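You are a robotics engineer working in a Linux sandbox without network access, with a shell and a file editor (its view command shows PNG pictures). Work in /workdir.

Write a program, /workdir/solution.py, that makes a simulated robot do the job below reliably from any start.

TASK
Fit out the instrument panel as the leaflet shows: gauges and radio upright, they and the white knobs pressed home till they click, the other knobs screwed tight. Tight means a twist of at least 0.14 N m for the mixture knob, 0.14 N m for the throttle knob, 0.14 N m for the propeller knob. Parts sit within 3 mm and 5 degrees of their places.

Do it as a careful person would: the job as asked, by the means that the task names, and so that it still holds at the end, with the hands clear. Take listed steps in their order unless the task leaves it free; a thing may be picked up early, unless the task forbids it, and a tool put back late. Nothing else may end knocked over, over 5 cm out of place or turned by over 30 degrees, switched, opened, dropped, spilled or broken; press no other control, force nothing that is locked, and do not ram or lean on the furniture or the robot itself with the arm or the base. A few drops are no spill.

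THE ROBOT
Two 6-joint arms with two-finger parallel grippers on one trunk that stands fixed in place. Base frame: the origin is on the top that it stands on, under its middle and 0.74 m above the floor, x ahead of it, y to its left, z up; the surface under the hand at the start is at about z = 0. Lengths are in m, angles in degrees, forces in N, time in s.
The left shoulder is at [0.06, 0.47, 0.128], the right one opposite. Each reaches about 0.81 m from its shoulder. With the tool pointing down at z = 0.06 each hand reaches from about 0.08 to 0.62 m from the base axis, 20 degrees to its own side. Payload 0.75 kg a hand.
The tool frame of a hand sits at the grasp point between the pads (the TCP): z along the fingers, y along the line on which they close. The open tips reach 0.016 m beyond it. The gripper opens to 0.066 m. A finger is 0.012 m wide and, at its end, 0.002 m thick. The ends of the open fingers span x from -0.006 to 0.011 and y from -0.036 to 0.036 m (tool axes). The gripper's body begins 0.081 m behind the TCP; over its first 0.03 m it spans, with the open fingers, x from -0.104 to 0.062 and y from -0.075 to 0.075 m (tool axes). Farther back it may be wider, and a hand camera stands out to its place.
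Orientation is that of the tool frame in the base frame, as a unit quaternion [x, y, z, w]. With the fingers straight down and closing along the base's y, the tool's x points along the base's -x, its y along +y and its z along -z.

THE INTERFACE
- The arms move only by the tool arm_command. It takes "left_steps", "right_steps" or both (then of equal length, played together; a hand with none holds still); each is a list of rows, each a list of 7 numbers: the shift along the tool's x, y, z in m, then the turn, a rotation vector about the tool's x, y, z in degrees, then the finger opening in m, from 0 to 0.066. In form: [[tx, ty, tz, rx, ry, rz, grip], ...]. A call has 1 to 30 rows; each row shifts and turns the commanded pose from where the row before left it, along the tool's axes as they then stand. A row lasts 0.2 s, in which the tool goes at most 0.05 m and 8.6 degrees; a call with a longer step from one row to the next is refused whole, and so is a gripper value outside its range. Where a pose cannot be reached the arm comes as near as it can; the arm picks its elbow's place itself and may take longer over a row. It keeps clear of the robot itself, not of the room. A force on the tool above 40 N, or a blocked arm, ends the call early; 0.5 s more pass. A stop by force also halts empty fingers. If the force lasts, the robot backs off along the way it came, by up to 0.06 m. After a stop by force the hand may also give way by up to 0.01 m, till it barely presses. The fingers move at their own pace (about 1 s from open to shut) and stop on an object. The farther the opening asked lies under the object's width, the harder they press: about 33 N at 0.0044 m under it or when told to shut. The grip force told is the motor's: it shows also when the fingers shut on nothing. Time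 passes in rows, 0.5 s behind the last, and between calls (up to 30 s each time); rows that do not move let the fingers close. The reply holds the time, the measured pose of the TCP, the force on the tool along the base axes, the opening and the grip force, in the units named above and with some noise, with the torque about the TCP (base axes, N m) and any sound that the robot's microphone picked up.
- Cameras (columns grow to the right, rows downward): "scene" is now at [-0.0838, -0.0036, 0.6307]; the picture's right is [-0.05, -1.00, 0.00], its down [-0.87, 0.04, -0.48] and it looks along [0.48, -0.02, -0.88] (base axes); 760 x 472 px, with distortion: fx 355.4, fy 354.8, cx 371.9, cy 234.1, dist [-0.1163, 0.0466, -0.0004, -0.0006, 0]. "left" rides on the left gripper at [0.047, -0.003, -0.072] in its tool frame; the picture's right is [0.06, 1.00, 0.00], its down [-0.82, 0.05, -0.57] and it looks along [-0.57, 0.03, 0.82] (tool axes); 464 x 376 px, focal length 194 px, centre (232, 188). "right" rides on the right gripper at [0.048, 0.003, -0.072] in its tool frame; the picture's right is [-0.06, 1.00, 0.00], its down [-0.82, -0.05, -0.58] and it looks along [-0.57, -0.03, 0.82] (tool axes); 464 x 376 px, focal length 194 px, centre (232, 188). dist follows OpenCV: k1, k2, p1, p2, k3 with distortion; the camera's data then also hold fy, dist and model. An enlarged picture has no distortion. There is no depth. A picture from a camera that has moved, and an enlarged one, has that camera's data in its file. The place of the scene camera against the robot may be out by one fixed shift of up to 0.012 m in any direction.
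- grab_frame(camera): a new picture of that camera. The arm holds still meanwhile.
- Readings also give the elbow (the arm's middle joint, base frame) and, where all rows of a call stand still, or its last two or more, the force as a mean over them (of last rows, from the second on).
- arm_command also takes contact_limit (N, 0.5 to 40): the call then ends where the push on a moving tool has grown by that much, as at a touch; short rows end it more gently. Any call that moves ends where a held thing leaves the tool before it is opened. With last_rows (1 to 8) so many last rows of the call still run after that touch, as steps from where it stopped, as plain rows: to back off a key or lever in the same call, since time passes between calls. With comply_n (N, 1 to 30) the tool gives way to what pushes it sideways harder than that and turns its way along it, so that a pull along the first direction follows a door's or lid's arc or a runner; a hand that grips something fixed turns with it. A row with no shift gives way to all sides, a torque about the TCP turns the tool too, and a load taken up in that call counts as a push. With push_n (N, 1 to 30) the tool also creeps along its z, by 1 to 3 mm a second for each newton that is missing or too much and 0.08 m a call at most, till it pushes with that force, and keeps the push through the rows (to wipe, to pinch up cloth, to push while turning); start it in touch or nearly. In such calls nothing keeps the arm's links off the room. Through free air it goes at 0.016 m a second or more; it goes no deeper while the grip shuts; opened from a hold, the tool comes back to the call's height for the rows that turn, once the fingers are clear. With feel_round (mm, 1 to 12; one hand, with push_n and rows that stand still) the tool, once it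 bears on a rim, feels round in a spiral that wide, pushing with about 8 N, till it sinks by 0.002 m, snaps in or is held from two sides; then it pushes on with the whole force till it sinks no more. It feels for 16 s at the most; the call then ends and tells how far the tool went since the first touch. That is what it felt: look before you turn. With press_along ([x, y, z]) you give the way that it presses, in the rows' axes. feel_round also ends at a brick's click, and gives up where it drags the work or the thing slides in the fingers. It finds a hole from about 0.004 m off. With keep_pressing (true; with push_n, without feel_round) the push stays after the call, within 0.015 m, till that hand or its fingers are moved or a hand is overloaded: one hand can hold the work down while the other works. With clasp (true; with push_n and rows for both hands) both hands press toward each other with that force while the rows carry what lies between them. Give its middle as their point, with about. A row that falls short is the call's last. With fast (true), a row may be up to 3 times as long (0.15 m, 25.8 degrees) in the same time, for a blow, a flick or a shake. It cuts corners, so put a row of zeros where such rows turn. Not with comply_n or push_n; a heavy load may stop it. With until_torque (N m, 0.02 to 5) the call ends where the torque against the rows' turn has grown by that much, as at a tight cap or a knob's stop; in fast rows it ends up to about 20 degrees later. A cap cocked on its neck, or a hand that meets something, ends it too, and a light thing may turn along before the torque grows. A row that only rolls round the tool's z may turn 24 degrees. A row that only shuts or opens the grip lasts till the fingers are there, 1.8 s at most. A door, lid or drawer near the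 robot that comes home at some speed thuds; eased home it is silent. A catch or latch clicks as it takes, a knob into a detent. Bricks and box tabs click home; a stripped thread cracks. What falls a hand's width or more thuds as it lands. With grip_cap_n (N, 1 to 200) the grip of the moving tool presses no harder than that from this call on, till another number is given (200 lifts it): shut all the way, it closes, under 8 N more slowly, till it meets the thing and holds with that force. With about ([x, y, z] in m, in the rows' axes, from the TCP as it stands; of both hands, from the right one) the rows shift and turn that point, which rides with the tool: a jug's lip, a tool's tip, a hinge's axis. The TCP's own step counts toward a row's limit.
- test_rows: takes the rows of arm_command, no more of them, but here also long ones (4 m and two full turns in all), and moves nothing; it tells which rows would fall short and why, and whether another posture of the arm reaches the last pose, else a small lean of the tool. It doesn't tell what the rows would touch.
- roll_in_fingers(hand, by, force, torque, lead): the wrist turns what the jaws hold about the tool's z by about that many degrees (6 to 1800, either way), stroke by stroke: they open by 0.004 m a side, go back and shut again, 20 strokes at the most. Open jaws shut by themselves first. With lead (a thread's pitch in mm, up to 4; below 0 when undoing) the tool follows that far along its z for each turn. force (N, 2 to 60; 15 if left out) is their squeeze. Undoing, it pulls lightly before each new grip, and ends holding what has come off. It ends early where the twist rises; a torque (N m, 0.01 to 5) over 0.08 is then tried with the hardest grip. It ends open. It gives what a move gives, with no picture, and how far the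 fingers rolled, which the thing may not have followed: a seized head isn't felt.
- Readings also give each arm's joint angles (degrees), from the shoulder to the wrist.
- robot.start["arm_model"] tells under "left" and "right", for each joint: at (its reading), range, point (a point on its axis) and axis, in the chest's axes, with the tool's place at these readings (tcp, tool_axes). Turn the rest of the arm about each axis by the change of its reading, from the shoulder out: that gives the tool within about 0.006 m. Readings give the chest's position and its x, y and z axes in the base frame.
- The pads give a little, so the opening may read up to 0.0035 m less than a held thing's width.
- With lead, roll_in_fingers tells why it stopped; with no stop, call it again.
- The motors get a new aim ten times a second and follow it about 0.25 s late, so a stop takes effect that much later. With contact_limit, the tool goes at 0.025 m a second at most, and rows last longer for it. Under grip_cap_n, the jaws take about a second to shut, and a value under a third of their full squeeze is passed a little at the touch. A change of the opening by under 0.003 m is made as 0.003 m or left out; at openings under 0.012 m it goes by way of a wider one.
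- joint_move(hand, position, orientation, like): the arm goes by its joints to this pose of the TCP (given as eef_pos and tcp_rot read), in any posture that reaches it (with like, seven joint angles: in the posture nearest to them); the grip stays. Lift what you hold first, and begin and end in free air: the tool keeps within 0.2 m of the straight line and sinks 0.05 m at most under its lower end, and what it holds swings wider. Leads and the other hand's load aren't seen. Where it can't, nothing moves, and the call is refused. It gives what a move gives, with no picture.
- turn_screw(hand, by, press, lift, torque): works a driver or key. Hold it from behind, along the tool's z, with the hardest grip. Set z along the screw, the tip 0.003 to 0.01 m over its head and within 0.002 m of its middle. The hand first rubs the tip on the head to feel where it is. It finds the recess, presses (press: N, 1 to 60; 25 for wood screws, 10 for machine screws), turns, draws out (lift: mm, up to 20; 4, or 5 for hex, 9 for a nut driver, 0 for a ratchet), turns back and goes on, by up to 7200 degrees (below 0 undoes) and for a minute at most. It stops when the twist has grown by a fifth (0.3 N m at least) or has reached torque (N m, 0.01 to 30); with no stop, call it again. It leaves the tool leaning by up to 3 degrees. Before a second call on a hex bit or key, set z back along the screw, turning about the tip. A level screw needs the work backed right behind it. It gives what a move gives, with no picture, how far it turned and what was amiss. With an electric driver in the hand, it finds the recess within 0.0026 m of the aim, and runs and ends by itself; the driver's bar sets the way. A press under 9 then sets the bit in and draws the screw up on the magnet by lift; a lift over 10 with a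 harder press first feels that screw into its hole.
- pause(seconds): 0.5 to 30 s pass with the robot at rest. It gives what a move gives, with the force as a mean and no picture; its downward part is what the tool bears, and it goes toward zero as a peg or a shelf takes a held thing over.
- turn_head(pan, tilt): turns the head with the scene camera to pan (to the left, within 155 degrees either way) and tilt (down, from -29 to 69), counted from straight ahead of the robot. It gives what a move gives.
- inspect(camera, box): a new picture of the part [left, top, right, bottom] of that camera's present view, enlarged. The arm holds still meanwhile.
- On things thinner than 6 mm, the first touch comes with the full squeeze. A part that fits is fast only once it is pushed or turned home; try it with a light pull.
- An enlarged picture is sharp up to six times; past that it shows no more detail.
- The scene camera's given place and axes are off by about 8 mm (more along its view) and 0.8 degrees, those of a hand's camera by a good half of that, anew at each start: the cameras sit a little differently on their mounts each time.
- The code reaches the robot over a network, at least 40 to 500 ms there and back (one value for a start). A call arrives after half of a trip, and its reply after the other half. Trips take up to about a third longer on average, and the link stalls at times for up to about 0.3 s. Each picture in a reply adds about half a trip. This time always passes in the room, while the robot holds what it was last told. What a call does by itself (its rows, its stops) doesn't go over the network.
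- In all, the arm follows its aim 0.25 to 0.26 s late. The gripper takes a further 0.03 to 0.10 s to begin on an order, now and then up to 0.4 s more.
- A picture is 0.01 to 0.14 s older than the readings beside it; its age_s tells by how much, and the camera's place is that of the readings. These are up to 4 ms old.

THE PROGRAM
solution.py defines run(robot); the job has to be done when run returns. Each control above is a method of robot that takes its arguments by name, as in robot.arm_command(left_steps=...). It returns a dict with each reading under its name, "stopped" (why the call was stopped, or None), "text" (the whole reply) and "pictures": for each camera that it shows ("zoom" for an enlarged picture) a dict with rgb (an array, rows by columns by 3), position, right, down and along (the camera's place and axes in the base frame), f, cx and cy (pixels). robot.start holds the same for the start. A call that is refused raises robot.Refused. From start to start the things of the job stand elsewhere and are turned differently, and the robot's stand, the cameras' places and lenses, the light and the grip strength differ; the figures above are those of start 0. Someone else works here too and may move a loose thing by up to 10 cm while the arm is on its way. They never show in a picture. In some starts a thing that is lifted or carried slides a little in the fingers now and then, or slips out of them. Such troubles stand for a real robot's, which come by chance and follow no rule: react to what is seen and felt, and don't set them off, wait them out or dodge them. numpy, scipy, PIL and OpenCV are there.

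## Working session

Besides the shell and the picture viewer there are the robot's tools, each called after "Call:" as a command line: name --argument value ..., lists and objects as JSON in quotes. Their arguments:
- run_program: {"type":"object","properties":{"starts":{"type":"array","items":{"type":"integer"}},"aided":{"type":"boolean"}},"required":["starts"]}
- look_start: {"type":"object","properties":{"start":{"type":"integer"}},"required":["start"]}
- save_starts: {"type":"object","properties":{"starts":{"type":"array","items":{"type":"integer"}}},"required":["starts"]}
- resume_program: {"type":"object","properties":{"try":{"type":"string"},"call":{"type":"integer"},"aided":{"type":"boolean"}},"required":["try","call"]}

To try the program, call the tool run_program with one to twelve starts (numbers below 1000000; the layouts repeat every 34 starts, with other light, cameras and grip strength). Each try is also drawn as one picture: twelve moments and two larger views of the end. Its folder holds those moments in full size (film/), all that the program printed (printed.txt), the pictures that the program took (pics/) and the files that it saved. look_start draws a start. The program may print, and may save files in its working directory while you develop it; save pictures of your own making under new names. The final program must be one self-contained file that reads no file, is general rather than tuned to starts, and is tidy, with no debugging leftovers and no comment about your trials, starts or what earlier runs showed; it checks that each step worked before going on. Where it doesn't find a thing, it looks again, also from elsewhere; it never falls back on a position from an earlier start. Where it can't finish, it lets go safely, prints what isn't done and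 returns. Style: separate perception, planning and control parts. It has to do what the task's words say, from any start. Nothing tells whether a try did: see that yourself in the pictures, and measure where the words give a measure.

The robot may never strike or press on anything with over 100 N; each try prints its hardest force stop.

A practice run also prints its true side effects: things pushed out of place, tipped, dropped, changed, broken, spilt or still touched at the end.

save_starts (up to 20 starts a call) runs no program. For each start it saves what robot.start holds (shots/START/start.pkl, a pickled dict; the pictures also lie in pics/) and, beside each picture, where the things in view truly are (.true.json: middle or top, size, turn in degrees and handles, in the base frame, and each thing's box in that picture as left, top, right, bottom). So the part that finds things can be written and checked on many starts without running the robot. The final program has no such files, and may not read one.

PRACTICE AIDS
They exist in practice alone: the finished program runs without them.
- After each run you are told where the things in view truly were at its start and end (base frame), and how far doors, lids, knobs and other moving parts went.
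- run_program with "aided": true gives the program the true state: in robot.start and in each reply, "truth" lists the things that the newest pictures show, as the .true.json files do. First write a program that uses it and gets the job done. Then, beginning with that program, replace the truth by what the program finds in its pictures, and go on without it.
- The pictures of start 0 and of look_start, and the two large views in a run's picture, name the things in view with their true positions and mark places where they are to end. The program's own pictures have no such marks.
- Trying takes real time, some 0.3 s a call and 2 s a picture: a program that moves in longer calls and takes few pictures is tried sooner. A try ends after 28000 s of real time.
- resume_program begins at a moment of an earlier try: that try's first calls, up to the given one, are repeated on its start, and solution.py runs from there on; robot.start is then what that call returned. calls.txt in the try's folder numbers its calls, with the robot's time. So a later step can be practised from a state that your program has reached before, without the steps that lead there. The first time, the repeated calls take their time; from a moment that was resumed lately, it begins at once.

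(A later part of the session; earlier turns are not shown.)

```bash
cd /workdir; cat src/00_head.py src/10_geometry.py src/20_sight.py
```

```text
"""Fit out the instrument panel: six gauges, the radio, two white knobs and three screw knobs.

Perception finds the panel and the parts with the scene camera and measures them with the hand cameras.
Planning picks an arm, a grasp and a free path. Control moves the soft arms and seats each part.
"""
import base64
import contextlib
import itertools
import math
from dataclasses import dataclass, replace

import cv2
import numpy as np
from scipy.optimize import least_squares
from scipy.spatial.transform import Rotation
# ======================================================================================
# Geometry: poses are 4 x 4 matrices, lengths metres, angles degrees unless said otherwise
# ======================================================================================

X, Y, Z = np.eye(3)


def pose(xyz=(0, 0, 0), rotvec=(0, 0, 0)):
    """Pose from a position and a rotation vector in radians."""
    result = np.eye(4)
    result[:3, :3] = cv2.Rodrigues(np.array(rotvec, float))[0]
    result[:3, 3] = xyz
    return result


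def shift(x=0.0, y=0.0, z=0.0):
    return pose((x, y, z))


def turn(axis, degrees):
    return pose(rotvec=np.multiply(axis, math.radians(degrees)))


def inverse(frame):
    result = np.eye(4)
    result[:3, :3] = frame[:3, :3].T
    result[:3, 3] = -frame[:3, :3].T @ frame[:3, 3]
    return result


def placed(frame, points):
    """Points of a frame, expressed in the frame's parent."""
    return np.asarray(points, float) @ frame[:3, :3].T + frame[:3, 3]


def six(frame):
    """Position and rotation vector (radians) of a pose as one vector."""
    return np.r_[frame[:3, 3], Rotation.from_matrix(frame[:3, :3]).as_rotvec()]


def unit(vector):
    return np.asarray(vector, float) / max(np.linalg.norm(vector), 1e-12)


def wrapped(degrees):
    return (degrees + 180.0) % 360.0 - 180.0


def yaw_of(frame):
    return math.degrees(math.atan2(frame[1, 0], frame[0, 0]))


def angle_between(a, b):
    return math.degrees(math.acos(np.clip(unit(a) @ unit(b), -1, 1)))


def lean_of(frame):
    """Angle between a frame's z axis and the vertical."""
    return angle_between(frame[:3, 2], Z)


def upright(xyz, yaw=0.0):
    return pose(xyz, (0, 0, math.radians(yaw)))


def swung(frame, z_axis):
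    """The frame turned the shortest way about its origin until its z lies along z_axis."""
    result = turn(unit(np.cross(frame[:3, 2], z_axis)), angle_between(frame[:3, 2], z_axis)) @ frame
    result[:3, 3] = frame[:3, 3]
    return result


def gap(a, b):
    """Distance and angle between two poses."""
    difference = six(inverse(a) @ b)
    return np.linalg.norm(difference[:3]), math.degrees(np.linalg.norm(difference[3:]))


def between(start, end, step):
    """Poses on the straight way from start to end, at most step metres and 300 step degrees apart."""
    distance, angle = gap(start, end)
    change = six(inverse(start) @ end)
    count = 1 + int(max(distance, angle / 300) / step)
    return [start @ pose(change[:3] * k / count, change[3:] * k / count) for k in range(1, count + 1)]


FINGERS_DOWN = turn(Y, 180)
# ======================================================================================
# Perception: pictures, printed artwork, outlines and pose fitting
# ======================================================================================

def camera_pose(picture):
    """The camera's pose as the robot reads it."""
    frame = pose(picture["position"])
    frame[:3, :3] = Rotation.from_matrix(np.c_[picture["right"], picture["down"], picture["along"]]).as_matrix()
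    return frame


class Sight:
    """A picture and the pose of its camera in the world."""

    def __init__(self, picture, frame, blinds=()):
        self.rgb = np.asarray(picture["rgb"], np.float32)
        self.size = np.array(self.rgb.shape[1::-1])
        self.frame = frame
        self.focal = np.array([picture["f"], picture.get("fy", picture["f"])])
        self.centre = np.array([picture["cx"], picture["cy"]]) - 0.5
        self.lens = picture.get("dist", (0, 0, 0, 0))[:4]
        self.light = np.percentile(self.rgb[::4, ::4, 1], 90).clip(100, 200) / 200
        self.likenesses = {}
        self.blinds = blinds
        self.clear = np.ones(self.rgb.shape[:2], np.float32)
        self.hide([])

    def project(self, points):
        """Pixels of world points; points behind the camera land far outside the picture."""
        local = placed(inverse(self.frame), points)
        flat = np.clip(local[..., :2] / np.maximum(local[..., 2:], 1e-4), -50, 50)
        x, y = flat[..., 0], flat[..., 1]
        k1, k2, p1, p2 = self.lens
        r2 = np.minimum(x * x + y * y, 3)
        radial = 1 + k1 * r2 + k2 * r2 * r2
        bent = np.stack([x * radial + 2 * p1 * x * y + p2 * (r2 + 2 * x * x),
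                         y * radial + 2 * p2 * x * y + p1 * (r2 + 2 * y * y)], -1)
        return self.centre + self.focal * bent

    def read(self, image, pixels, border=cv2.BORDER_REPLICATE):
        """Values of an image of this view at a grid or a list of pixels."""
        grid = np.asarray(pixels, np.float32)
        values = cv2.remap(image, grid.reshape(-1, grid.shape[-2], 2), None, cv2.INTER_LINEAR, borderMode=border)
        return values.reshape(grid.shape[:-1] + image.shape[2:])

    def shows(self, pixels):
        return self.read(self.clear, pixels, cv2.BORDER_CONSTANT) > 0.99

    def hide(self, solids, margin=0.002):
        """Leave out what the picture shows of these solids and of the robot."""
        self.clear[:] = 1
        for corners in [*self.blinds, *(solid.corners(margin) for solid in solids)]:
            depths = placed(inverse(self.frame), corners)[:, 2] - 0.01
            ahead = depths > 0
            if ahead.any():
                part = (depths[ahead, None] / (depths[ahead, None] - depths[~ahead]))[..., None]
                cuts = corners[ahead, None] * (1 - part) + corners[~ahead] * part
                pixels = self.project(np.r_[corners[ahead], cuts.reshape(-1, 3)])
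                cv2.fillConvexPoly(self.clear, cv2.convexHull(np.round(pixels).astype(np.int32)), 0.0)

    def footprint(self, frame):
        """Pixels per metre along a frame's x and y, as a 2 x 2 matrix."""
        pixels = self.project(placed(frame, [(0, 0, 0), (0.001, 0, 0), (0, 0.001, 0)]))
        return (pixels[1:] - pixels[0]).T / 0.001

    def flattened(self, frame, columns, rows, pitch, image=None):
        """The frame's xy plane seen square on, and the picture's pixels for it."""
        pixels = self.project(placed(frame, lattice(columns, rows, pitch)))
        return self.read(self.rgb if image is None else image, pixels), pixels


def enlarged(robot, camera, whole, points):
    """An enlarged picture of world points, given the camera's whole view."""
    pixels = whole.project(points)
    low = np.clip(pixels.min(0), 0, whole.size - 40)
    high = np.clip(pixels.max(0), low + 40, whole.size)
    return robot.inspect(camera=camera, box=[int(value) for value in (*low, *high)])["pictures"]["zoom"]


def lattice(columns, rows, pitch):
    """Points of a picture that lies centred on the xy plane, y up."""
    xs, ys = (np.arange(columns) - (columns - 1) / 2) * pitch, ((rows - 1) / 2 - np.arange(rows)) * pitch
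    return np.stack(np.broadcast_arrays(xs[None], ys[:, None], 0.0), -1)


class Artwork:
    """A printed patch of the sheet."""

    PITCH = 1 / 3000
    sheet = None

    def __init__(self, left, top, width, height):
        self.cut = np.s_[top:top + height, left:left + width]
        self.tiles = {}

    @property
    def image(self):
        if Artwork.sheet is None:
            coded = np.frombuffer(base64.b64decode(SHEET), np.uint8)
            Artwork.sheet = cv2.imdecode(coded, cv2.IMREAD_COLOR)[..., ::-1].astype(np.float32)
        return Artwork.sheet[self.cut]

    def tile(self, x, y, width, height, pitch, yaw=0.0):
        """Part of the artwork as a camera with that pitch on it would show it."""
        key = (x, y, width, height, pitch, yaw)
        if key not in self.tiles:
            soft = cv2.GaussianBlur(self.image, (0, 0), 0.55 * pitch / self.PITCH, borderType=cv2.BORDER_REPLICATE)
            points = placed(upright((x, y, 0), -yaw), lattice(round(width / pitch), round(height / pitch), pitch))
            pixels = points[..., :2] * (1, -1) / self.PITCH + (np.array(soft.shape[1::-1]) - 1) / 2
            self.tiles[key] = cv2.remap(soft, pixels.astype(np.float32), None, cv2.INTER_LINEAR,
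                                        borderMode=cv2.BORDER_REPLICATE)
        return self.tiles[key]


def peak_offset(before, at, after):
    """Where the parabola through three neighbouring values peaks."""
    bend = before - 2 * at + after
    return np.clip(0.5 * (before - after) / np.minimum(bend, -1e-6), -1, 1)


class Print:
    """Artwork at a place on a thing, measured tile by tile. A mark is (point, pixel, weight)."""

    WORTH = 1.0

    def __init__(self, artwork, centre, tiles):
        self.artwork, self.centre, self.tiles = artwork, np.array(centre, float), tiles

    def marks(self, sight, frame, reach):
        results = [self.match(sight, frame, tile, reach) for tile in self.tiles]
        return [result for result in results if result], sum(result is not None for result in results)

    def match(self, sight, frame, tile, reach):
        """A mark; False where the tile is in view but not there; None where it cannot be judged."""
        x, y, width, height = tile
        point = self.centre + (x, y, 0)
        spot = frame @ pose(point)
        rim = placed(spot, [(u * width / 2, v * height / 2, 0) for u, v in ((0, 0), (1, 0), (-1, 0), (0, 1), (0, -1))])
        facing = angle_between(sight.frame[:3, 3] - spot[:3, 3], spot[:3, 2])
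        if facing > 72 or not sight.shows(sight.project(rim)).all():
            return None
        scale = sight.footprint(spot)
        grain = abs(np.linalg.det(scale)) ** -0.5
        pitch = Artwork.PITCH * 2 ** (max(0, math.floor(2 * math.log2(grain / Artwork.PITCH))) / 2)
        if min(width, height) < 5 * pitch:
            return None
        pattern = self.artwork.tile(x, y, width, height, pitch)
        if pattern.std((0, 1)).max() < 12:
            return None
        margin = max(2, math.ceil(reach / pitch)) + 1
        seen, _ = sight.flattened(spot, pattern.shape[1] + 2 * margin, pattern.shape[0] + 2 * margin, pitch)
        scores = cv2.matchTemplate(seen, pattern, cv2.TM_CCOEFF_NORMED)
        _, score, _, (column, row) = cv2.minMaxLoc(scores[1:-1, 1:-1])
        if score < 0.7:
            return False
        found = np.array([column + 1 + peak_offset(*scores[row + 1, column:column + 3]) - margin,
                          margin - row - 1 - peak_offset(*scores[row:row + 3, column + 1]), 0]) * pitch
        down, right = np.gradient(pattern, axis=(0, 1))
        slopes = np.c_[right.ravel(), -down.ravel()]
        strengths, axes = np.linalg.eigh(slopes.T @ slopes)
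        sharpness = axes * np.sqrt(2 * np.maximum(strengths, 0) / strengths.sum()) @ axes.T
        return point, sight.project(placed(spot, found)), sharpness @ np.linalg.inv(scale) / (0.2 * max(pitch, grain))


class Edges:
    """Edges of a thing, found where its mix of colours drops away outward; with no mix, wherever the colour changes.

    Edges that the camera sees before or behind another solid of the same thing are left out.
    """

    WORTH = 0.1

    def __init__(self, mix, contrast, segments, other=None):
        self.mix, self.contrast, self.segments, self.other = mix, contrast, np.array(segments, float), other

    def border(self, sight, frame):
        """The edges as pairs of ends, running clockwise round the thing in the picture."""
        return self.segments

    def stations(self, sight, frame):
        """Points spread evenly along the edges, and the edges' direction in the picture there."""
        ends = self.border(sight, frame)
        pixels = sight.project(placed(frame, ends))
        lengths = np.linalg.norm(pixels[:, 1] - pixels[:, 0], axis=1).clip(1e-3, 2000)
        passed = np.r_[0, np.cumsum(lengths)]
        stations = np.linspace(0, passed[-1], int(np.clip(passed[-1] / 3, 12, 120)), endpoint=False) + 1e-4
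        index = np.searchsorted(passed, stations) - 1
        part = ((stations - passed[index]) / lengths[index])[:, None]
        return (ends[index, 0] * (1 - part) + ends[index, 1] * part,
                (pixels[index, 1] - pixels[index, 0]) / lengths[index, None])

    def marks(self, sight, frame, reach):
        points, along = self.stations(sight, frame)
        centres, outward = sight.project(placed(frame, points)), along[:, ::-1] * (1, -1)
        visible = sight.shows(centres[:, None] + np.array([-2, 2])[:, None] * outward[:, None]).all(1)
        rays = points - placed(inverse(frame), sight.frame[:3, 3])
        ranges = np.linalg.norm(rays, axis=1, keepdims=True)
        if self.other:
            passing = points + rays / ranges * np.linspace(-0.06, 0.06, 41)[:, None, None]
            visible &= self.other.distance(passing).min(0) > 0.001
        if not visible.any():
            return [], 0
        points, along, centres, outward = (values[visible] for values in (points, along, centres, outward))
        scale = sight.focal[0] / ranges.mean()
        span = max(2.0, reach * scale)
        steps = np.arange(-math.ceil(span) - 3, span + 3.01, 0.5)
        probes = centres[:, None] + steps[:, None] * outward[:, None]
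        profile = sum(sight.read(sight.rgb, probes + side * along[:, None]) for side in (-1, 0, 1)) / 3
        change = (profile[:, :-6] - profile[:, 6:]) / (self.contrast * sight.light)
        drop = np.linalg.norm(change, axis=2) if self.mix is None else change @ self.mix
        steps = steps[3:-3]
        expected = outward @ self.common_shift(drop, steps, outward, span)
        near = np.abs(steps[1:-1] - expected[:, None]) <= max(1.5, 0.4 * span)
        best = np.where(near, drop[:, 1:-1], -np.inf).argmax(1) + 1
        before, at, after = (drop[np.arange(len(drop)), best + k] for k in (-1, 0, 1))
        found = centres + (steps[best] + 0.5 * peak_offset(before, at, after))[:, None] * outward
        good = np.flatnonzero(at >= np.maximum(np.maximum(before, after) - 0.03, 1))
        blur = max(0.35, 0.00012 * scale)
        return [(points[i], found[i], np.outer(outward[i], outward[i]) / blur) for i in good], len(points)

    @staticmethod
    def common_shift(drop, steps, outward, span):
        """The shift in the picture that lays most of the edges on a drop."""
        shifts = lattice(41, 41, span / 20).reshape(-1, 3)[:, :2]
        shifts = shifts[np.linalg.norm(shifts, axis=1) <= span]
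        columns = np.round((shifts @ outward.T - steps[0]) / 0.5).astype(int)
        strengths = np.maximum(drop, 0)[np.arange(len(drop)), columns]
        scores = (strengths / (strengths + 2)).mean(1) * (1 - 0.15 * (shifts ** 2).sum(1) / span ** 2)
        return shifts[scores.argmax()]


class Outline(Edges):
    """The silhouette of a convex body, given by its corners, and those of some smaller bodies within it."""

    def __init__(self, mix, contrast, corners, other=None, inner=()):
        super().__init__(mix, contrast, corners, other)
        self.bodies = [self.segments, *inner]

    def border(self, sight, frame):
        rims = [body[cv2.convexHull(sight.project(placed(frame, body)).astype(np.float32), returnPoints=False).ravel()]
                for body in self.bodies]
        return np.concatenate([np.stack([rim, np.roll(rim, -1, 0)], 1) for rim in rims])


class Disc(Outline):
    """A bright round end that faces along z; it counts only where it is seen from the front."""

    def __init__(self, rim):
        super().__init__(np.ones(3) / 3, 20, rim)

    def marks(self, sight, frame, reach):
        facing = angle_between(sight.frame[:3, 3] - placed(frame, self.segments[0]), frame[:3, 2])
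        return super().marks(sight, frame, reach) if facing < 55 else ([], 0)


@dataclass
class Fit:
    """A measured pose, the worth of the marks in view and of those that agree, and how well they pin it down."""
    frame: np.ndarray
    agreeing: float
    in_view: float
    information: np.ndarray

    @property
    def share(self):
        return self.agreeing / max(self.in_view, 1)

    def merit(self, expected):
        """How much speaks for the pose, given the one that was expected."""
        turned, leant = gap(self.frame, expected)[1], angle_between(self.frame[:3, 2], expected[:3, 2])
        return (self.agreeing - turned / 50) * self.share / (1 + min(leant, 40) / 40)


def fit_pose(sights, frame, features, reaches, spread):
    """Refine a pose on its features. spread is the doubt about it: metres and degrees along its own axes."""
    spread = np.r_[spread[:3], np.radians(spread[3:])]
    change, agreeing, in_view, information = np.zeros(6), 0, 0, np.zeros((6, 6))
    for reach in reaches:
        groups, worths, in_view = [], [], 0
        for sight, feature in itertools.product(sights, features):
            marks, count = feature.marks(sight, frame @ pose(change[:3], change[3:]), reach)
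            in_view += count * feature.WORTH
            if marks:
                groups.append((sight, *map(np.array, zip(*marks))))
                worths += [feature.WORTH] * len(marks)
        if not groups:
            return Fit(frame, 0, in_view, np.zeros((6, 6)))

        def misses(values):
            moved = frame @ pose(values[:3], values[3:])
            return np.concatenate([np.einsum("nij,nj->ni", weights, sight.project(placed(moved, points)) - pixels)
                                   for sight, points, pixels, weights in groups])

        # Marks that were sought far and wide are taken less exactly.
        exactness = min(1.0, (0.001 / reach) ** 0.5)
        for softness in (30, 10, 4, 2, 2, 2):
            miss = misses(change)
            outlying = 1 + (miss ** 2).sum(1, keepdims=True) * (exactness / softness) ** 2
            trust = exactness * np.sqrt(np.array(worths)[:, None] / outlying)
            slopes = np.array([((misses(change + 1e-5 * axis) - miss) * trust).ravel() / 1e-5 for axis in np.eye(6)])
            information = slopes @ slopes.T
            pull = slopes @ (miss * trust).ravel() + change / spread ** 2
            change = change - np.linalg.solve(information + np.diag(spread ** -2.0), pull)
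        agreeing = np.dot(worths, np.linalg.norm(misses(change), axis=1) < 4)
    return Fit(frame @ pose(change[:3], change[3:]), agreeing, in_view, information)
```

```bash
cd /workdir; cat src/30_things.py
```

```text
# ======================================================================================
# Perception: what the things look like and what room they take
# ======================================================================================

# Mixes of red, green and blue in which black and grey things stand out.
BLACK, GREY = np.array([-0.4, -0.4, -0.2]), np.array([-0.8, -0.3, 0.6])


def ring(radius, z, count=24):
    angles = np.linspace(0, 2 * np.pi, count, endpoint=False)
    return np.c_[radius * np.cos(angles), radius * np.sin(angles), np.full(count, z)]


@dataclass
class Solid:
    """A box or a cylinder about the origin of a frame."""
    frame: np.ndarray
    half: tuple
    is_round: bool = False

    def at(self, frame):
        return Solid(frame @ self.frame, self.half, self.is_round)

    def corners(self, margin=0.0):
        x, y, z = np.add(self.half, margin)
        if self.is_round:
            return placed(self.frame, np.r_[ring(x, -z, 12), ring(x, z, 12)])
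        return placed(self.frame, list(itertools.product((-x, x), (-y, y), (-z, z))))

    def bevelled(self, bevel):
        """The corners of the box with its edges bevelled."""
        signs = np.array(list(itertools.product((-1, 1), repeat=3)))
        return placed(self.frame, np.concatenate([signs * (self.half - bevel * (1 - axis)) for axis in np.eye(3)]))

    def distance(self, points):
        local = np.abs(placed(inverse(self.frame), points))
        if self.is_round:
            beyond = np.stack([np.hypot(local[..., 0], local[..., 1]), local[..., 2]], -1) - self.half[1:]
        else:
            beyond = local - self.half
        return np.linalg.norm(np.maximum(beyond, 0), axis=-1) + np.minimum(beyond.max(-1), 0)


def box(width, depth, bottom, top, x=0.0, y=0.0):
    return Solid(shift(x, y, (bottom + top) / 2), (width / 2, depth / 2, (top - bottom) / 2))


def post(radius, bottom, top, x=0.0, y=0.0):
    return Solid(shift(x, y, (bottom + top) / 2), (radius, radius, (top - bottom) / 2), True)


def rod(radius, start, end):
    length = np.linalg.norm(end - start)
    return Solid(swung(pose((start + end) / 2), end - start), (radius, radius, length / 2 + radius / 2), True)


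class Panel:
    """The panel's frame lies at the middle of its top: x to the right and y up, as its labels read."""

    HEIGHT, WIDTH, DEPTH = 0.051, 0.330, 0.235
    HOLE, SLOT = (0.0457, 0.0457), (0.1007, 0.0267)
    SHAFT_TOP = 0.0305
    # Name: the place's x and y, its label's y and width.
    PLACES = {
        "airspeed": (-0.118, 0.076, 0.041, 0.040), "horizon": (-0.042, 0.076, 0.041, 0.038),
        "altitude": (0.034, 0.076, 0.041, 0.038), "turn": (-0.118, -0.002, -0.037, 0.024),
        "heading": (-0.042, -0.002, -0.037, 0.038), "climb": (0.034, -0.002, -0.037, 0.028),
        "radio": (-0.042, -0.078, -0.1055, 0.028), "throttle": (0.122, 0.074, 0.047, 0.042),
        "propeller": (0.122, 0.004, -0.023, 0.046), "mixture": (0.122, -0.066, -0.093, 0.038)}

    def __init__(self):
        self.frame = None
        self.words, self.letters = [], []
        for index, (x, _, y, width) in enumerate(self.PLACES.values()):
            artwork = Artwork(144 * (index % 6), 144 + 42 * (index // 6), 144, 42)
            self.words.append(Print(artwork, (x, y, 0), [(0, 0, width + 0.002, 0.014)]))
            self.letters.append(Print(artwork, (x, y, 0), [(k * width / 3, 0, width / 3 + 0.002, 0.013)
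                                                           for k in (-1, 0, 1)]))

    @classmethod
    def place(cls, name, z=0.0):
        return shift(*cls.PLACES[name][:2], z)

    def solids(self):
        shafts = [post(0.005, 0, self.SHAFT_TOP, *self.PLACES[name][:2]) for name in list(self.PLACES)[7:]]
        return [solid.at(self.frame) for solid in (box(self.WIDTH, self.DEPTH, -self.HEIGHT, 0),
                                                   box(self.WIDTH + 0.044, 0.026, -self.HEIGHT, -0.042), *shafts)]

    def measure(self, sights, frame, reach, spread):
        if reach > 0.003:
            frame = fit_pose(sights, frame, self.words, (reach, reach / 3), spread).frame
        return fit_pose(sights, frame, self.letters, (0.002, 0.001), spread)


class Hand:
    """The gripper in its tool frame."""

    TIP = 0.016
    OPEN = 0.066
    # Corners of the finger on the +y side, y counted from its pad.
    FINGER = np.array([(0.008, 0, TIP), (-0.002, 0, TIP), (0.008, 0.002, TIP), (-0.002, 0.002, TIP),
                       (0.019, 0.006, -0.036), (-0.022, 0.006, -0.036), (0.019, 0.025, -0.036),
                       (-0.018, 0.025, -0.036)])
    ROOT = np.array(list(itertools.product((-0.028, 0.028), (0.006, 0.036), (-0.036, -0.085))))
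    BODY = [box(0.075, 0.15, -0.13, -0.081, x=-0.002), box(0.07, 0.05, -0.135, -0.081, x=-0.07),
            box(0.026, 0.026, -0.095, -0.062, x=0.05)]
    TIP_EDGES = np.array([[(0.0154, 0.0179, -0.0196), (0.0084, 0.0025, 0.0152)],
                          [(0.007, 0, 0.0159), (-0.0008, 0, 0.016)],
                          [(-0.0016, 0.0001, 0.0142), (-0.0136, 0.0035, -0.0166)]])

    @staticmethod
    def both_sides(points, opening):
        return [(points + (0, opening / 2, 0)) * (1, side, 1) for side in (-1, 1)]

    @classmethod
    def fingers(cls, opening):
        """The convex pieces that hide things from the hand's camera."""
        root = cls.ROOT * (1, 1, 0) + (0, 0, -0.04)
        return cls.both_sides(cls.FINGER, opening) + cls.both_sides(np.r_[root, root * (0.7, 1, 1.5)], opening)

    @classmethod
    def tips(cls, opening):
        left, right = cls.both_sides(cls.TIP_EDGES, opening)
        return Edges(BLACK, 25, np.r_[left, right[:, ::-1]])

    @classmethod
    def skin(cls, opening):
        """Points spread over the gripper, for judging its clearance."""
        finger = np.concatenate([cls.FINGER[:4] * (1 - t) + cls.FINGER[4:] * t for t in (0, 0.15, 0.3, 0.5, 0.75, 1)])
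        finger = np.r_[finger, (finger[0::2] + finger[1::2]) / 2, cls.ROOT]
        grid = np.array(list(itertools.product((-1, 0, 1), (-1, -0.5, 0, 0.5, 1), (-1, 1))))
        return np.concatenate(cls.both_sides(finger, opening) + [placed(s.frame, grid * s.half) for s in cls.BODY])


@dataclass
class Grasp:
    """A tool pose in a part's frame, the width that the fingers hold there and their opening on the way in."""
    frame: np.ndarray
    width: float
    opening: float
    tilt: float
    rights: bool = False  # It can take the part off its side and stand it face up.

    def moved(self, by):
        return replace(self, frame=by @ self.frame)


def pinch(point, yaw, tilt, width, pad_middle=0.003, rights=False):
    """The grasp with the middle of the fingertips at a point, turned and then tipped about their closing line."""
    frame = upright(point, yaw) @ FINGERS_DOWN @ turn(Y, tilt) @ shift(-pad_middle, 0, -Hand.TIP)
    return Grasp(frame, width, min(width + 0.014, Hand.OPEN), tilt, rights)


class Part:
    """A loose part. Its frame lies at the middle of its face, with z out of the face.

    Its home is a pose on the panel; entry is how far above that it first meets its hole or shaft.
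    """

    TILTS = (0, 12, -12, 24, -24, 35)
    SPINS = (0,)
    LEAST_SHARE = 0.4
    # The most that the hand may lean while it fits the part, and that the part may turn in the fingers.
    MOST_TILT, MOST_PIVOT = 35, 12
    # On its way in: how deep it is lowered, and how deep it must then be seen.
    ENTRY_STAGES = ((0.007, 0.003), (0.012, 0.007))
    loose_doubt = seat_doubt = (0.003, 0.003, 0.003, 3, 3, 3)

    def __init__(self, name, height, shape, features, home, entry):
        self.name, self.height, self.shape, self.features = name, height, shape, features
        self.home, self.entry = home, entry
        self.standing = shift(z=height)
        self.rests = [self.standing]
        self.frame = None
        self.fast = False  # It has clicked, or is tight.
        self.decoys = []  # Places where it seemed to lie, but the hand did not find it.

    def solids(self, frame=None):
        return [solid.at(self.frame if frame is None else frame) for solid in self.shape]

    def corners(self, frame=None, margin=0.0):
        return np.concatenate([solid.corners(margin) for solid in self.solids(frame)])

    @property
    def most_proud(self):
        """How far over its home it stands at most, once it is in its hole or on its shaft."""
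        return self.entry - self.ENTRY_STAGES[-1][1]

    def rest(self, frame):
        """The posture on the table that is nearest to a pose."""
        return max(self.rests, key=lambda rest: rest[2, :3] @ frame[2, :3])

    def lookalikes(self, frame):
        """The poses that are easily taken for this one, itself first."""
        return [frame]

    def awkwardness(self, twist):
        """What speaks against fitting the part with the last joint at this angle."""
        return 0.005 * abs(twist)

    def doubt(self, frame, metres, degrees):
        """How far a part that rests on something may lie from this frame, along the frame's axes."""
        up = np.abs(frame[2, :3])
        return np.r_[metres * (1 - up) + 0.001 * up, degrees * up ** 4 * (len(self.SPINS) == 1) + 0.2]

    def is_shown_by(self, fit):
        return fit.agreeing >= 3 and fit.share >= self.LEAST_SHARE

    def measure(self, sights, frame, reach, spread):
        """The best fit near a frame; where it is poor, fits from some frames round about are tried as well."""
        reaches = [r for r in (reach, reach / 2, reach / 4) if r > 0.001] + [0.001, 0.001]
        best = fit_pose(sights, frame, self.features, reaches, spread)
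        steps = np.diag(np.r_[spread[:3], np.radians(spread[3:])])[np.r_[spread] > (0.0015,) * 3 + (1.5,) * 3]
        for step in [sign * step for step in steps[::-1] for sign in (2, -2)]:
            if best.share < 0.8:
                other = fit_pose(sights, frame @ pose(step[:3], step[3:]), self.features, reaches, spread)
                best = other if other.agreeing > best.agreeing else best
        return best

    def best_fit(self, sight, frames, reach, spread):
        """The fit near the first of some frames that fits well, or else the best one."""
        fits = []
        for frame in frames:
            fits.append(self.measure([sight], frame, reach, spread))
            if fits[-1].share > 0.85:
                break
        return max(fits, key=lambda fit: fit.merit(frames[0]))


class Gauge(Part):
    HEIGHTS = {"airspeed": 0.033, "horizon": 0.045, "altitude": 0.039, "turn": 0.036, "heading": 0.042, "climb": 0.030}
    WIDTH, BEZEL = 0.054, 0.0115

    def __init__(self, name):
        height = self.HEIGHTS[name]
        self.dial = Artwork(144 * list(self.HEIGHTS).index(name), 0, 144, 144)
        steps = (-0.0162, -0.0054, 0.0054, 0.0162)
        tiles = [(x, y, 0.016, 0.016) for x in steps for y in steps if math.hypot(x, y) < 0.02]
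        shape = [box(self.WIDTH, self.WIDTH, -self.BEZEL, 0), box(0.045, 0.045, -height, 0)]
        super().__init__(name + " gauge", height, shape, [Print(self.dial, (0, 0, 0), tiles)],
                         Panel.place(name, self.BEZEL), height - self.BEZEL)

    def grasps(self, frame):
        return [pinch((0, 0, -0.007), yaw, tilt, self.WIDTH) for yaw in range(0, 360, 90) for tilt in self.TILTS]

    def search(self, sight, centre, extent):
        return [artwork_match(sight, centre + self.height * Z, extent, self.dial, 0.042)]


class Radio(Part):
    BEZEL, SHAFT, SHAFTS = 0.010, 0.010, (-0.040, 0.040)
    lying = shift(z=0.0182) @ turn(X, 80.5)

    def __init__(self):
        bezel, case = box(0.110, 0.034, -self.BEZEL, 0), box(0.100, 0.026, -0.036, -self.BEZEL)
        shafts = [post(0.003, 0, self.SHAFT, x) for x in self.SHAFTS]
        self.face = Artwork(864, 0, 144, 84)
        digits = [(x, 0.003, 0.012, 0.015) for x in (-0.0125, -0.004, 0.004, 0.0125)]
        words = [(x, -0.0105, 0.012, 0.007) for x in (-0.0157, -0.0012, 0.0145)]
        features = [Print(self.face, (0, 0, 0.00085), digits), Print(self.face, (0, 0, 0.0004), words),
                    Outline(BLACK, 12, bezel.bevelled(0.001), case), Outline(GREY, 12, case.bevelled(0.001), bezel),
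                    *(Disc(ring(0.003, 0.0092, 16) + x * X) for x in self.SHAFTS)]
        super().__init__("radio", 0.036, [bezel, case, *shafts], features,
                         Panel.place("radio", self.BEZEL), 0.036 - self.BEZEL)
        self.rests += [self.lying, self.lying @ turn(Z, 180)]

    def grasps(self, frame):
        """Standing, it is held by its bezel; lying, by a shaft or by face and back."""
        if lean_of(frame) < 45:
            return [pinch((0, 0, -0.0055), yaw, tilt, 0.034) for yaw in (0, 180) for tilt in self.TILTS]
        grasps = [pinch((x, -0.004, 0.0048), 90, tilt, 0.006, rights=True)
                  for x in self.SHAFTS for tilt in (32, 40, 48)]
        grasps += [pinch((x, -0.004, 0.0058), yaw, tilt, 0.006)
                   for x in self.SHAFTS for yaw, tilt in ((90, 62), (270, -50), (270, -62))]
        for yaw, tilt in itertools.product((0, 180), self.TILTS):
            grasps.append(pinch((0, 0, 0), yaw, tilt, self.height).moved(shift(0, 0.002, -0.018) @ turn(X, -90)))
        return [grasp.moved(turn(Z, 0 if frame[2, 1] > 0 else 180)) for grasp in grasps]

    def lookalikes(self, frame):
        """Lying, it may rest on either long side; only its face tells which."""
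        return [frame, frame @ turn(Z, 180)] if lean_of(frame) > 45 else [frame]

    def search(self, sight, centre, extent):
        body = np.concatenate([solid.corners() for solid in self.shape[:2]])
        along = np.linspace(-0.045, 0.045, 7)[:, None] * X
        tops = [(along * 1.15 + (0, 0.017, -0.005), "jet", 0.3), (along + (0, 0.013, -0.026), "jet", -0.3)]
        postures = [turn(Z, yaw) @ self.lying for yaw in range(0, 360, 10)]
        lying = silhouette_matches(sight, centre, extent, postures, "any", body, tops)[:1]
        return [*lying, artwork_match(sight, centre + self.height * Z, extent, self.face, 0.034)]


class Knob(Part):
    SPINS = tuple(range(0, 360, 30))
    LEAST_SHARE = 0.62
    MOST_TILT = 0
    BEST_TWISTS = (-90, 90)
    ENTRY_STAGES = Part.ENTRY_STAGES[:1]
    loose_doubt, seat_doubt = (0.002, 0.002, 0.001, 1, 1, 0.01), (0.001, 0.001, 0.003, 1, 1, 0.01)

    def __init__(self, name, colour, height, profile, home, entry):
        """The profile is radius and z of the top's rim, of the shoulder and of the side's lower end."""
        top, shoulder, foot = (ring(radius, z, 32) for radius, z in profile)
        self.colour, self.radius, self.body = colour, profile[1][0], np.r_[top, shoulder, foot]
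        outline = Outline(None, 8, self.body, inner=(np.r_[top, shoulder], top))
        super().__init__(name + " knob", height, [post(self.radius, -height, 0)], [outline], home, entry)

    def awkwardness(self, twist):
        """The hand strays most along the arm; fingers that close that way keep the knob from swinging."""
        return 0.07 * np.clip(min(abs(twist - best) for best in self.BEST_TWISTS) - 15, 0, 75)

    def grasps(self, frame):
        return [pinch((0, 0, -0.0115 + abs(tilt) / 15000), 0, tilt, 2 * self.radius, 0) for tilt in self.TILTS]

    def search(self, sight, centre, extent):
        return silhouette_matches(sight, centre, extent, [self.standing], self.colour, self.body[::3])


class PushKnob(Knob):
    def __init__(self, name, x):
        home = Panel.place("radio", Radio.BEZEL + 0.016) @ shift(x)
        profile = (0.00805, 0), (0.00955, -0.0016), (0.0095, -0.0144)
        super().__init__(name, "white", 0.0144, profile, home, Radio.SHAFT - 0.0015)


class ScrewKnob(Knob):
    THREAD = 0.006  # How far over its home the thread catches it.
    TORQUE = 0.26
    MOST_PIVOT = 4
    most_proud = THREAD + 0.003
    BEST_TWISTS = (-90,)

    def __init__(self, name, colour):
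        home = Panel.place(name, Panel.SHAFT_TOP + 0.0125)
        profile = (0.01085, 0), (0.01385, -0.0038), (0.01385, -0.0154)
        super().__init__(name, colour, 0.020, profile, home, self.THREAD + 0.002)


def kit():
    """The parts in the leaflet's order."""
    return [*(Gauge(name) for name in Gauge.HEIGHTS), Radio(),
            *(PushKnob(name, x) for name, x in zip(("volume", "tuning"), Radio.SHAFTS)),
            ScrewKnob("mixture", "red"), ScrewKnob("propeller", "blue"), ScrewKnob("throttle", "black")]
```

```bash
cd /workdir; cat src/35_finding.py src/40_kinematics.py src/45_calibration.py
```

```text
# ======================================================================================
# Perception: finding things in a picture
# ======================================================================================

def best_match(sight, centre, extent, pitch, patterns, image=None, method=cv2.TM_CCOEFF_NORMED):
    """Where on a level plane one of several patterns fits best: (score, key, position)."""
    columns, rows = (round(length / pitch) for length in extent)
    flat, _ = sight.flattened(pose(centre), columns, rows, pitch, image)
    results = []
    for key, pattern in patterns.items():
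        scores = cv2.matchTemplate(flat, pattern, method)
        _, score, _, (column, row) = cv2.minMaxLoc(scores)
        results.append((score, key, centre + lattice(*scores.shape[::-1], pitch)[row, column]))
    return max(results, key=lambda result: result[0])


def artwork_match(sight, centre, extent, artwork, size):
    """The score and the pose of the best place for artwork that lies face up."""
    pitch = 0.0015
    patterns = {yaw: artwork.tile(0, 0, size, size, pitch, yaw) for yaw in range(0, 360, 10)}
    score, yaw, position = best_match(sight, centre, np.add(extent, size), pitch, patterns)
    return score, upright(position, yaw)


def find_panel(sight):
    """The panel's rough pose, by its grey plate and its dark openings."""
    pitch, patterns = 0.003, {}
    for yaw in range(-135, -44, 3):
        x, y, _ = np.moveaxis(placed(turn(Z, -yaw), lattice(96, 124, pitch)), -1, 0)
        pattern = np.where((abs(x) < Panel.WIDTH / 2) & (abs(y) < Panel.DEPTH / 2), 0.45, 0.8)
        for name, (middle_x, middle_y, *_) in list(Panel.PLACES.items())[:7]:
            width, depth = Panel.SLOT if name == "radio" else Panel.HOLE
            pattern[(abs(x - middle_x) < width / 2) & (abs(y - middle_y) < depth / 2)] = 0.0
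        patterns[yaw] = cv2.GaussianBlur(pattern.astype(np.float32), (0, 0), 1)
    shade = np.log(sight.rgb[..., 0] + 10)
    _, yaw, position = best_match(sight, np.array([0.3, 0, Panel.HEIGHT]), (0.56, 1.0), pitch, patterns, shade)
    return upright(position, yaw)


def find_leaflet(sight):
    """The middle of the leaflet's foot, with x pointing to its back, by where the table gives way to the paper."""
    pitch, patterns = 0.004, {}
    for yaw in range(-20, 21, 2):
        x, y, _ = np.moveaxis(placed(turn(Z, -yaw), lattice(48, 120, pitch)), -1, 0)
        paper = (abs(y) < 0.21) & (0 < x) & (x < 0.02)
        around = (abs(y) < 0.24) & (abs(x) < 0.02) & ~paper
        patterns[yaw] = (paper / paper.sum() - around / around.sum()).astype(np.float32)
    score, yaw, position = best_match(sight, np.array([0.55, 0, 0]), (0.42, 1.2), pitch, patterns,
                                      likeness(sight, "white"), cv2.TM_CCORR)
    return score, upright(position, yaw)


def likeness(sight, colour):
    """How much each pixel looks like that colour and unlike the table, from 0 to 1."""
    if colour not in sight.likenesses:
        pixels = sight.rgb[::3, ::3].reshape(-1, 3) + 1
        red, green, blue = pixels.T
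        tan = pixels[(blue < 0.83 * green) & (blue > 0.4 * green) & (red > 0.9 * green) & (red < 1.4 * green)
                     & (green > 70)]
        table = np.median(tan, 0) if len(tan) > 50 else np.array([200.0, 185.0, 130.0])
        red, green, blue = np.moveaxis(np.log((cv2.GaussianBlur(sight.rgb, (0, 0), 0.6) + 4) / table), -1, 0)

        def above(values, threshold, softness):
            return np.clip(0.5 + (values - threshold) / softness, 0, 1)

        plain = above(-abs(red - blue + 0.2), -0.8, 0.2) * above(green - red, -0.5, 0.2)
        looks = {"black": above(-green, 0.75, 0.3) * plain, "red": above(red - green, 0.45, 0.3),
                 "blue": above(blue - red, 0.95, 0.4), "white": above(blue - red, 0.17, 0.12) * above(blue, 0.05, 0.2)}
        looks["jet"] = above(-green, 1.2, 0.7)
        looks["any"] = np.maximum(above(-green, 0.5, 0.3), above(blue - red, 0.17, 0.12))
        sight.likenesses = {name: image.astype(np.float32) for name, image in looks.items()}
    return sight.likenesses[colour]


def silhouette_matches(sight, centre, extent, postures, colour, corners, patches=()):
    """Scores and poses at which a convex body fills its silhouette with its colour and nothing around it.

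    A patch is some points of the body, a colour and what that colour counts for there.
    """
    pitch = 0.004
    spots = (lattice(round(extent[0] / pitch), round(extent[1] / pitch), pitch) + centre).reshape(-1, 3)
    middle = sight.project(spots + placed(postures[0], corners.mean(0)) * Z)[:, None]
    spots = spots[(sight.shows(middle) & (sight.read(likeness(sight, colour), middle) > 0.5))[:, 0]][:4000]
    if not len(spots):
        return []
    compass = ring(1, 0, 16)[:, :2]
    margin = 0.003 * sight.focal[0] / np.linalg.norm(spots - sight.frame[:3, 3], axis=1)[:, None, None] + 1
    postures = [pose(-placed(posture, corners.mean(0)) * (1, 1, 0)) @ posture for posture in postures]
    scores = np.zeros((len(postures), len(spots)))
    for index, posture in enumerate(postures):
        pixels = sight.project(spots[:, None] + placed(posture, corners))
        rim = np.take_along_axis(pixels, (pixels @ compass.T).argmax(1)[..., None], 1)
        outside, centres = rim + margin * compass, pixels.mean(1, keepdims=True)
        outside, rim = (np.concatenate([p * t + np.roll(p, 1, 1) * (1 - t) for t in (0.25, 0.5, 0.75, 1)], 1)
                        for p in (outside, rim))
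        tests = [(0.75 * rim + 0.25 * centres, colour, 0.5), (0.3 * rim + 0.7 * centres, colour, 0.5),
                 (outside, colour, -1)]
        tests += [(sight.project(spots[:, None] + placed(posture, points)), *rest) for points, *rest in patches]
        for probes, look, weight in tests:
            seen, unsure = sight.shows(probes), 0.1 * probes.shape[1]
            filled = (sight.read(likeness(sight, look), probes) * seen).sum(1)
            scores[index] += weight * (filled + 0.5 * unsure * (weight < 0)) / (seen.sum(1) + unsure)
    matches = []
    for spot in np.argsort(-scores.max(0))[:400]:
        frame = pose(spots[spot]) @ postures[scores[:, spot].argmax()]
        if scores[:, spot].max() > 0.25 and all(gap(frame, other)[0] > 0.025 for _, other in matches):
            matches.append((scores[:, spot].max(), frame))
    return matches


def find_part(part, views, others, guesses=()):
    """The part's most likely pose in some views, or None. A view is a sight and a level patch: centre and extent."""
    matches = []
    for sight, centre, extent in views:
        sight.hide(others)
        matches += [(score, frame, sight) for score, frame in part.search(sight, np.array(centre, float), extent)]
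        matches += [(0.6, frame, sight) for frame in guesses]
    best = (0.7 + part.LEAST_SHARE, None)
    for score, frame, sight in sorted(matches, key=lambda match: -match[0])[:5]:
        if score > 0.45 and all(solid.distance(frame[:3, 3]) > 0 for solid in others):
            fit = part.best_fit(sight, part.lookalikes(frame), 0.006, part.doubt(frame, 0.005, 6))
            score += fit.share - 0.15 * min(2, sum(gap(fit.frame, decoy)[0] < 0.02 for decoy in part.decoys))
            if fit.agreeing >= 3 and score > best[0]:
                best = (score, fit.frame)
    return best[1]
# ======================================================================================
# Planning: kinematics, clearance, paths and grasps
# ======================================================================================

class Kinematics:
    """The nominal six-joint arm: joint angles (degrees) to the pose as read, and back."""

    JOINTS = [0, 1, 3, 4, 5, 6]

    def __init__(self, start, hand):
        model = start["arm_model"][hand]
        points = np.array(model["point"])
        upper = points[3] - points[1]
        self.sense = np.sign(model["axis"][0][2])
        self.shoulder = points[1] + start["chest position"]
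        self.upper = np.linalg.norm(upper)
        self.fore = np.linalg.norm(points[5] - points[3])
        self.tool = np.linalg.norm(model["tcp"] - points[5])
        forward = np.cross(model["axis"][1], Z)
        self.crank = math.degrees(math.atan2(upper @ forward, upper[2])) - model["at"][1]
        self.limits = np.array(model["range"])[self.JOINTS]

    def chain(self, q):
        """Places of the elbow and the wrist, and the pose of the tool."""
        waist = turn(Z, self.sense * q[0])
        elbow = self.shoulder + self.upper * (waist @ turn(Y, q[1] + self.crank))[:3, 2]
        forearm = waist @ turn(Y, q[1] + q[2])
        wrist = elbow + self.fore * forearm[:3, 2]
        tool = forearm @ turn(Z, self.sense * q[3]) @ turn(Y, q[4]) @ turn(Z, self.sense * q[5])
        tool[:3, 3] = wrist + self.tool * tool[:3, 2]
        return elbow, wrist, tool

    def forward(self, q):
        return self.chain(q)[2]

    def solve(self, tool):
        """Elbow-up joint angles for a pose; a pose too far away gives the stretched arm."""
        reach = tool[:3, 3] - self.tool * tool[:3, 2] - self.shoulder
        length, a, b = np.linalg.norm(reach), self.upper, self.fore
        waist = math.degrees(math.atan2(reach[1], reach[0]))
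        at_shoulder, at_elbow = np.degrees(np.arccos(np.clip(
            [(a * a + length ** 2 - b * b) / (2 * a * length), (a * a + b * b - length ** 2) / (2 * a * b)], -1, 1)))
        shoulder = angle_between(reach, Z) - at_shoulder - self.crank
        elbow = 180 - at_elbow + self.crank
        m = inverse(turn(Z, waist) @ turn(Y, shoulder + elbow)) @ tool
        roll, pitch, twist = np.degrees([math.atan2(m[1, 2], m[0, 2]), math.acos(np.clip(m[2, 2], -1, 1)),
                                         math.atan2(m[2, 1], -m[2, 0])])
        return np.array([self.sense * waist, shoulder, elbow, self.sense * roll, pitch, self.sense * twist])

    def within_reach(self, tool):
        """The pose, leant about the TCP as far as is needed to keep the elbow bent."""
        outward = tool[:3, 3] - self.shoulder
        length, limit = np.linalg.norm(outward), 0.988 * (self.upper + self.fore)
        allowed = np.clip((length ** 2 + self.tool ** 2 - limit ** 2) / (2 * length * self.tool), -1, 1)
        excess = max(0.0, angle_between(tool[:3, 2], outward) - math.degrees(math.acos(allowed)))
        return swung(tool, turn(unit(np.cross(tool[:3, 2], outward)), excess)[:3, :3] @ tool[:3, 2])

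    def bend(self, q):
        return q[2] - self.crank

    def ease(self, q):
        """Degrees that a posture keeps from the joints' ends and from a stretched elbow or wrist."""
        ends = np.minimum(q - self.limits[:, 0], self.limits[:, 1] - q).min() - 3
        return min(ends, 0.6 * (self.bend(q) - 13), q[4] - 15, 100 - abs(q[3]), 120 - abs(q[0]))

    def torques(self, q, force):
        """Joint torques (N m) that make the tool exert a force."""
        here = self.forward(q)[:3, 3]
        return np.array([(self.forward(q + 0.01 * axis)[:3, 3] - here) @ force for axis in np.eye(6)]) / math.radians(0.01)
class Calibration:
    """How an arm and its camera truly lie against their readings, learnt from views of the panel and the fingertips.

    The errors are six joint offsets, a shift and a tilt of the arm's foot, and a shift and a turn of the camera.
    """

    MOUNTS = {"left": pose((0.0475, -0.0029, -0.0717), (-0.4903, -0.4609, 1.4595)),
              "right": pose((0.0475, 0.0029, -0.0717), (-0.4691, -0.4980, 1.5745))}
    DOUBT = np.array([2.0] * 6 + [0.012, 0.012, 0.003] + [0.008] * 2 + [0.004, 0.004, 0.006] + [0.007] * 3)
    SCATTER = np.array([0.0003] * 3 + [0.0012] * 3)

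    def __init__(self, kinematics, hand):
        self.kinematics, self.mount = kinematics, self.MOUNTS[hand]
        self.errors = np.zeros(len(self.DOUBT))
        self.panel_views, self.tip_views = [], []

    def foot(self, errors=None):
        errors = self.errors if errors is None else errors
        foot = pose(rotvec=(*errors[9:11], 0))
        foot[:3, 3] = errors[6:9] + self.kinematics.shoulder - foot[:3, :3] @ self.kinematics.shoulder
        return foot

    def tool(self, q, errors=None):
        errors = self.errors if errors is None else errors
        return self.foot(errors) @ self.kinematics.forward(q + errors[:6])

    def camera_on_tool(self, errors=None):
        errors = self.errors if errors is None else errors
        return self.mount @ pose(errors[11:14], errors[14:])

    def joints(self, tool):
        return self.kinematics.solve(inverse(self.foot()) @ tool) - self.errors[:6]

    def lifted(self, tool, height):
        """The pose so much higher, leant if the reach demands it."""
        return self.foot() @ self.kinematics.within_reach(inverse(self.foot()) @ shift(z=height) @ tool)

    def weighed(self, sight, fit):
        """A fitted pose in the camera's frame, and the weight that its miss deserves."""
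        doubt = np.linalg.inv(fit.information + np.eye(6)) + np.diag(self.SCATTER ** 2)
        return inverse(sight.frame) @ fit.frame, np.linalg.cholesky(np.linalg.inv(doubt)).T

    def see_tips(self, sight, opening):
        """Measure the fingertips in a picture, starting from where the views of the panel put the camera."""
        sight.frame, sight.clear[:] = self.camera_on_tool(), 1
        fits = [fit_pose([sight], shift(z=z), [Hand.tips(opening)], (0.004, 0.002, 0.001), (0.003,) * 3 + (1,) * 3)
                for z in (0, 0.003, -0.003)]
        self.tip_views.append(self.weighed(sight, max(fits, key=lambda fit: fit.agreeing)))

    def learn(self, panel_frame):
        def misses(errors):
            camera = self.camera_on_tool(errors)
            panel = [weight @ six(inverse(self.tool(q, errors) @ camera @ seen) @ panel_frame)
                     for q, seen, weight in self.panel_views]
            tips = [weight @ six(inverse(camera @ seen)) for seen, weight in self.tip_views]
            return np.concatenate(panel + tips + [errors / self.DOUBT])

        self.errors = least_squares(misses, self.errors, x_scale=self.DOUBT, loss="soft_l1", f_scale=3).x
```

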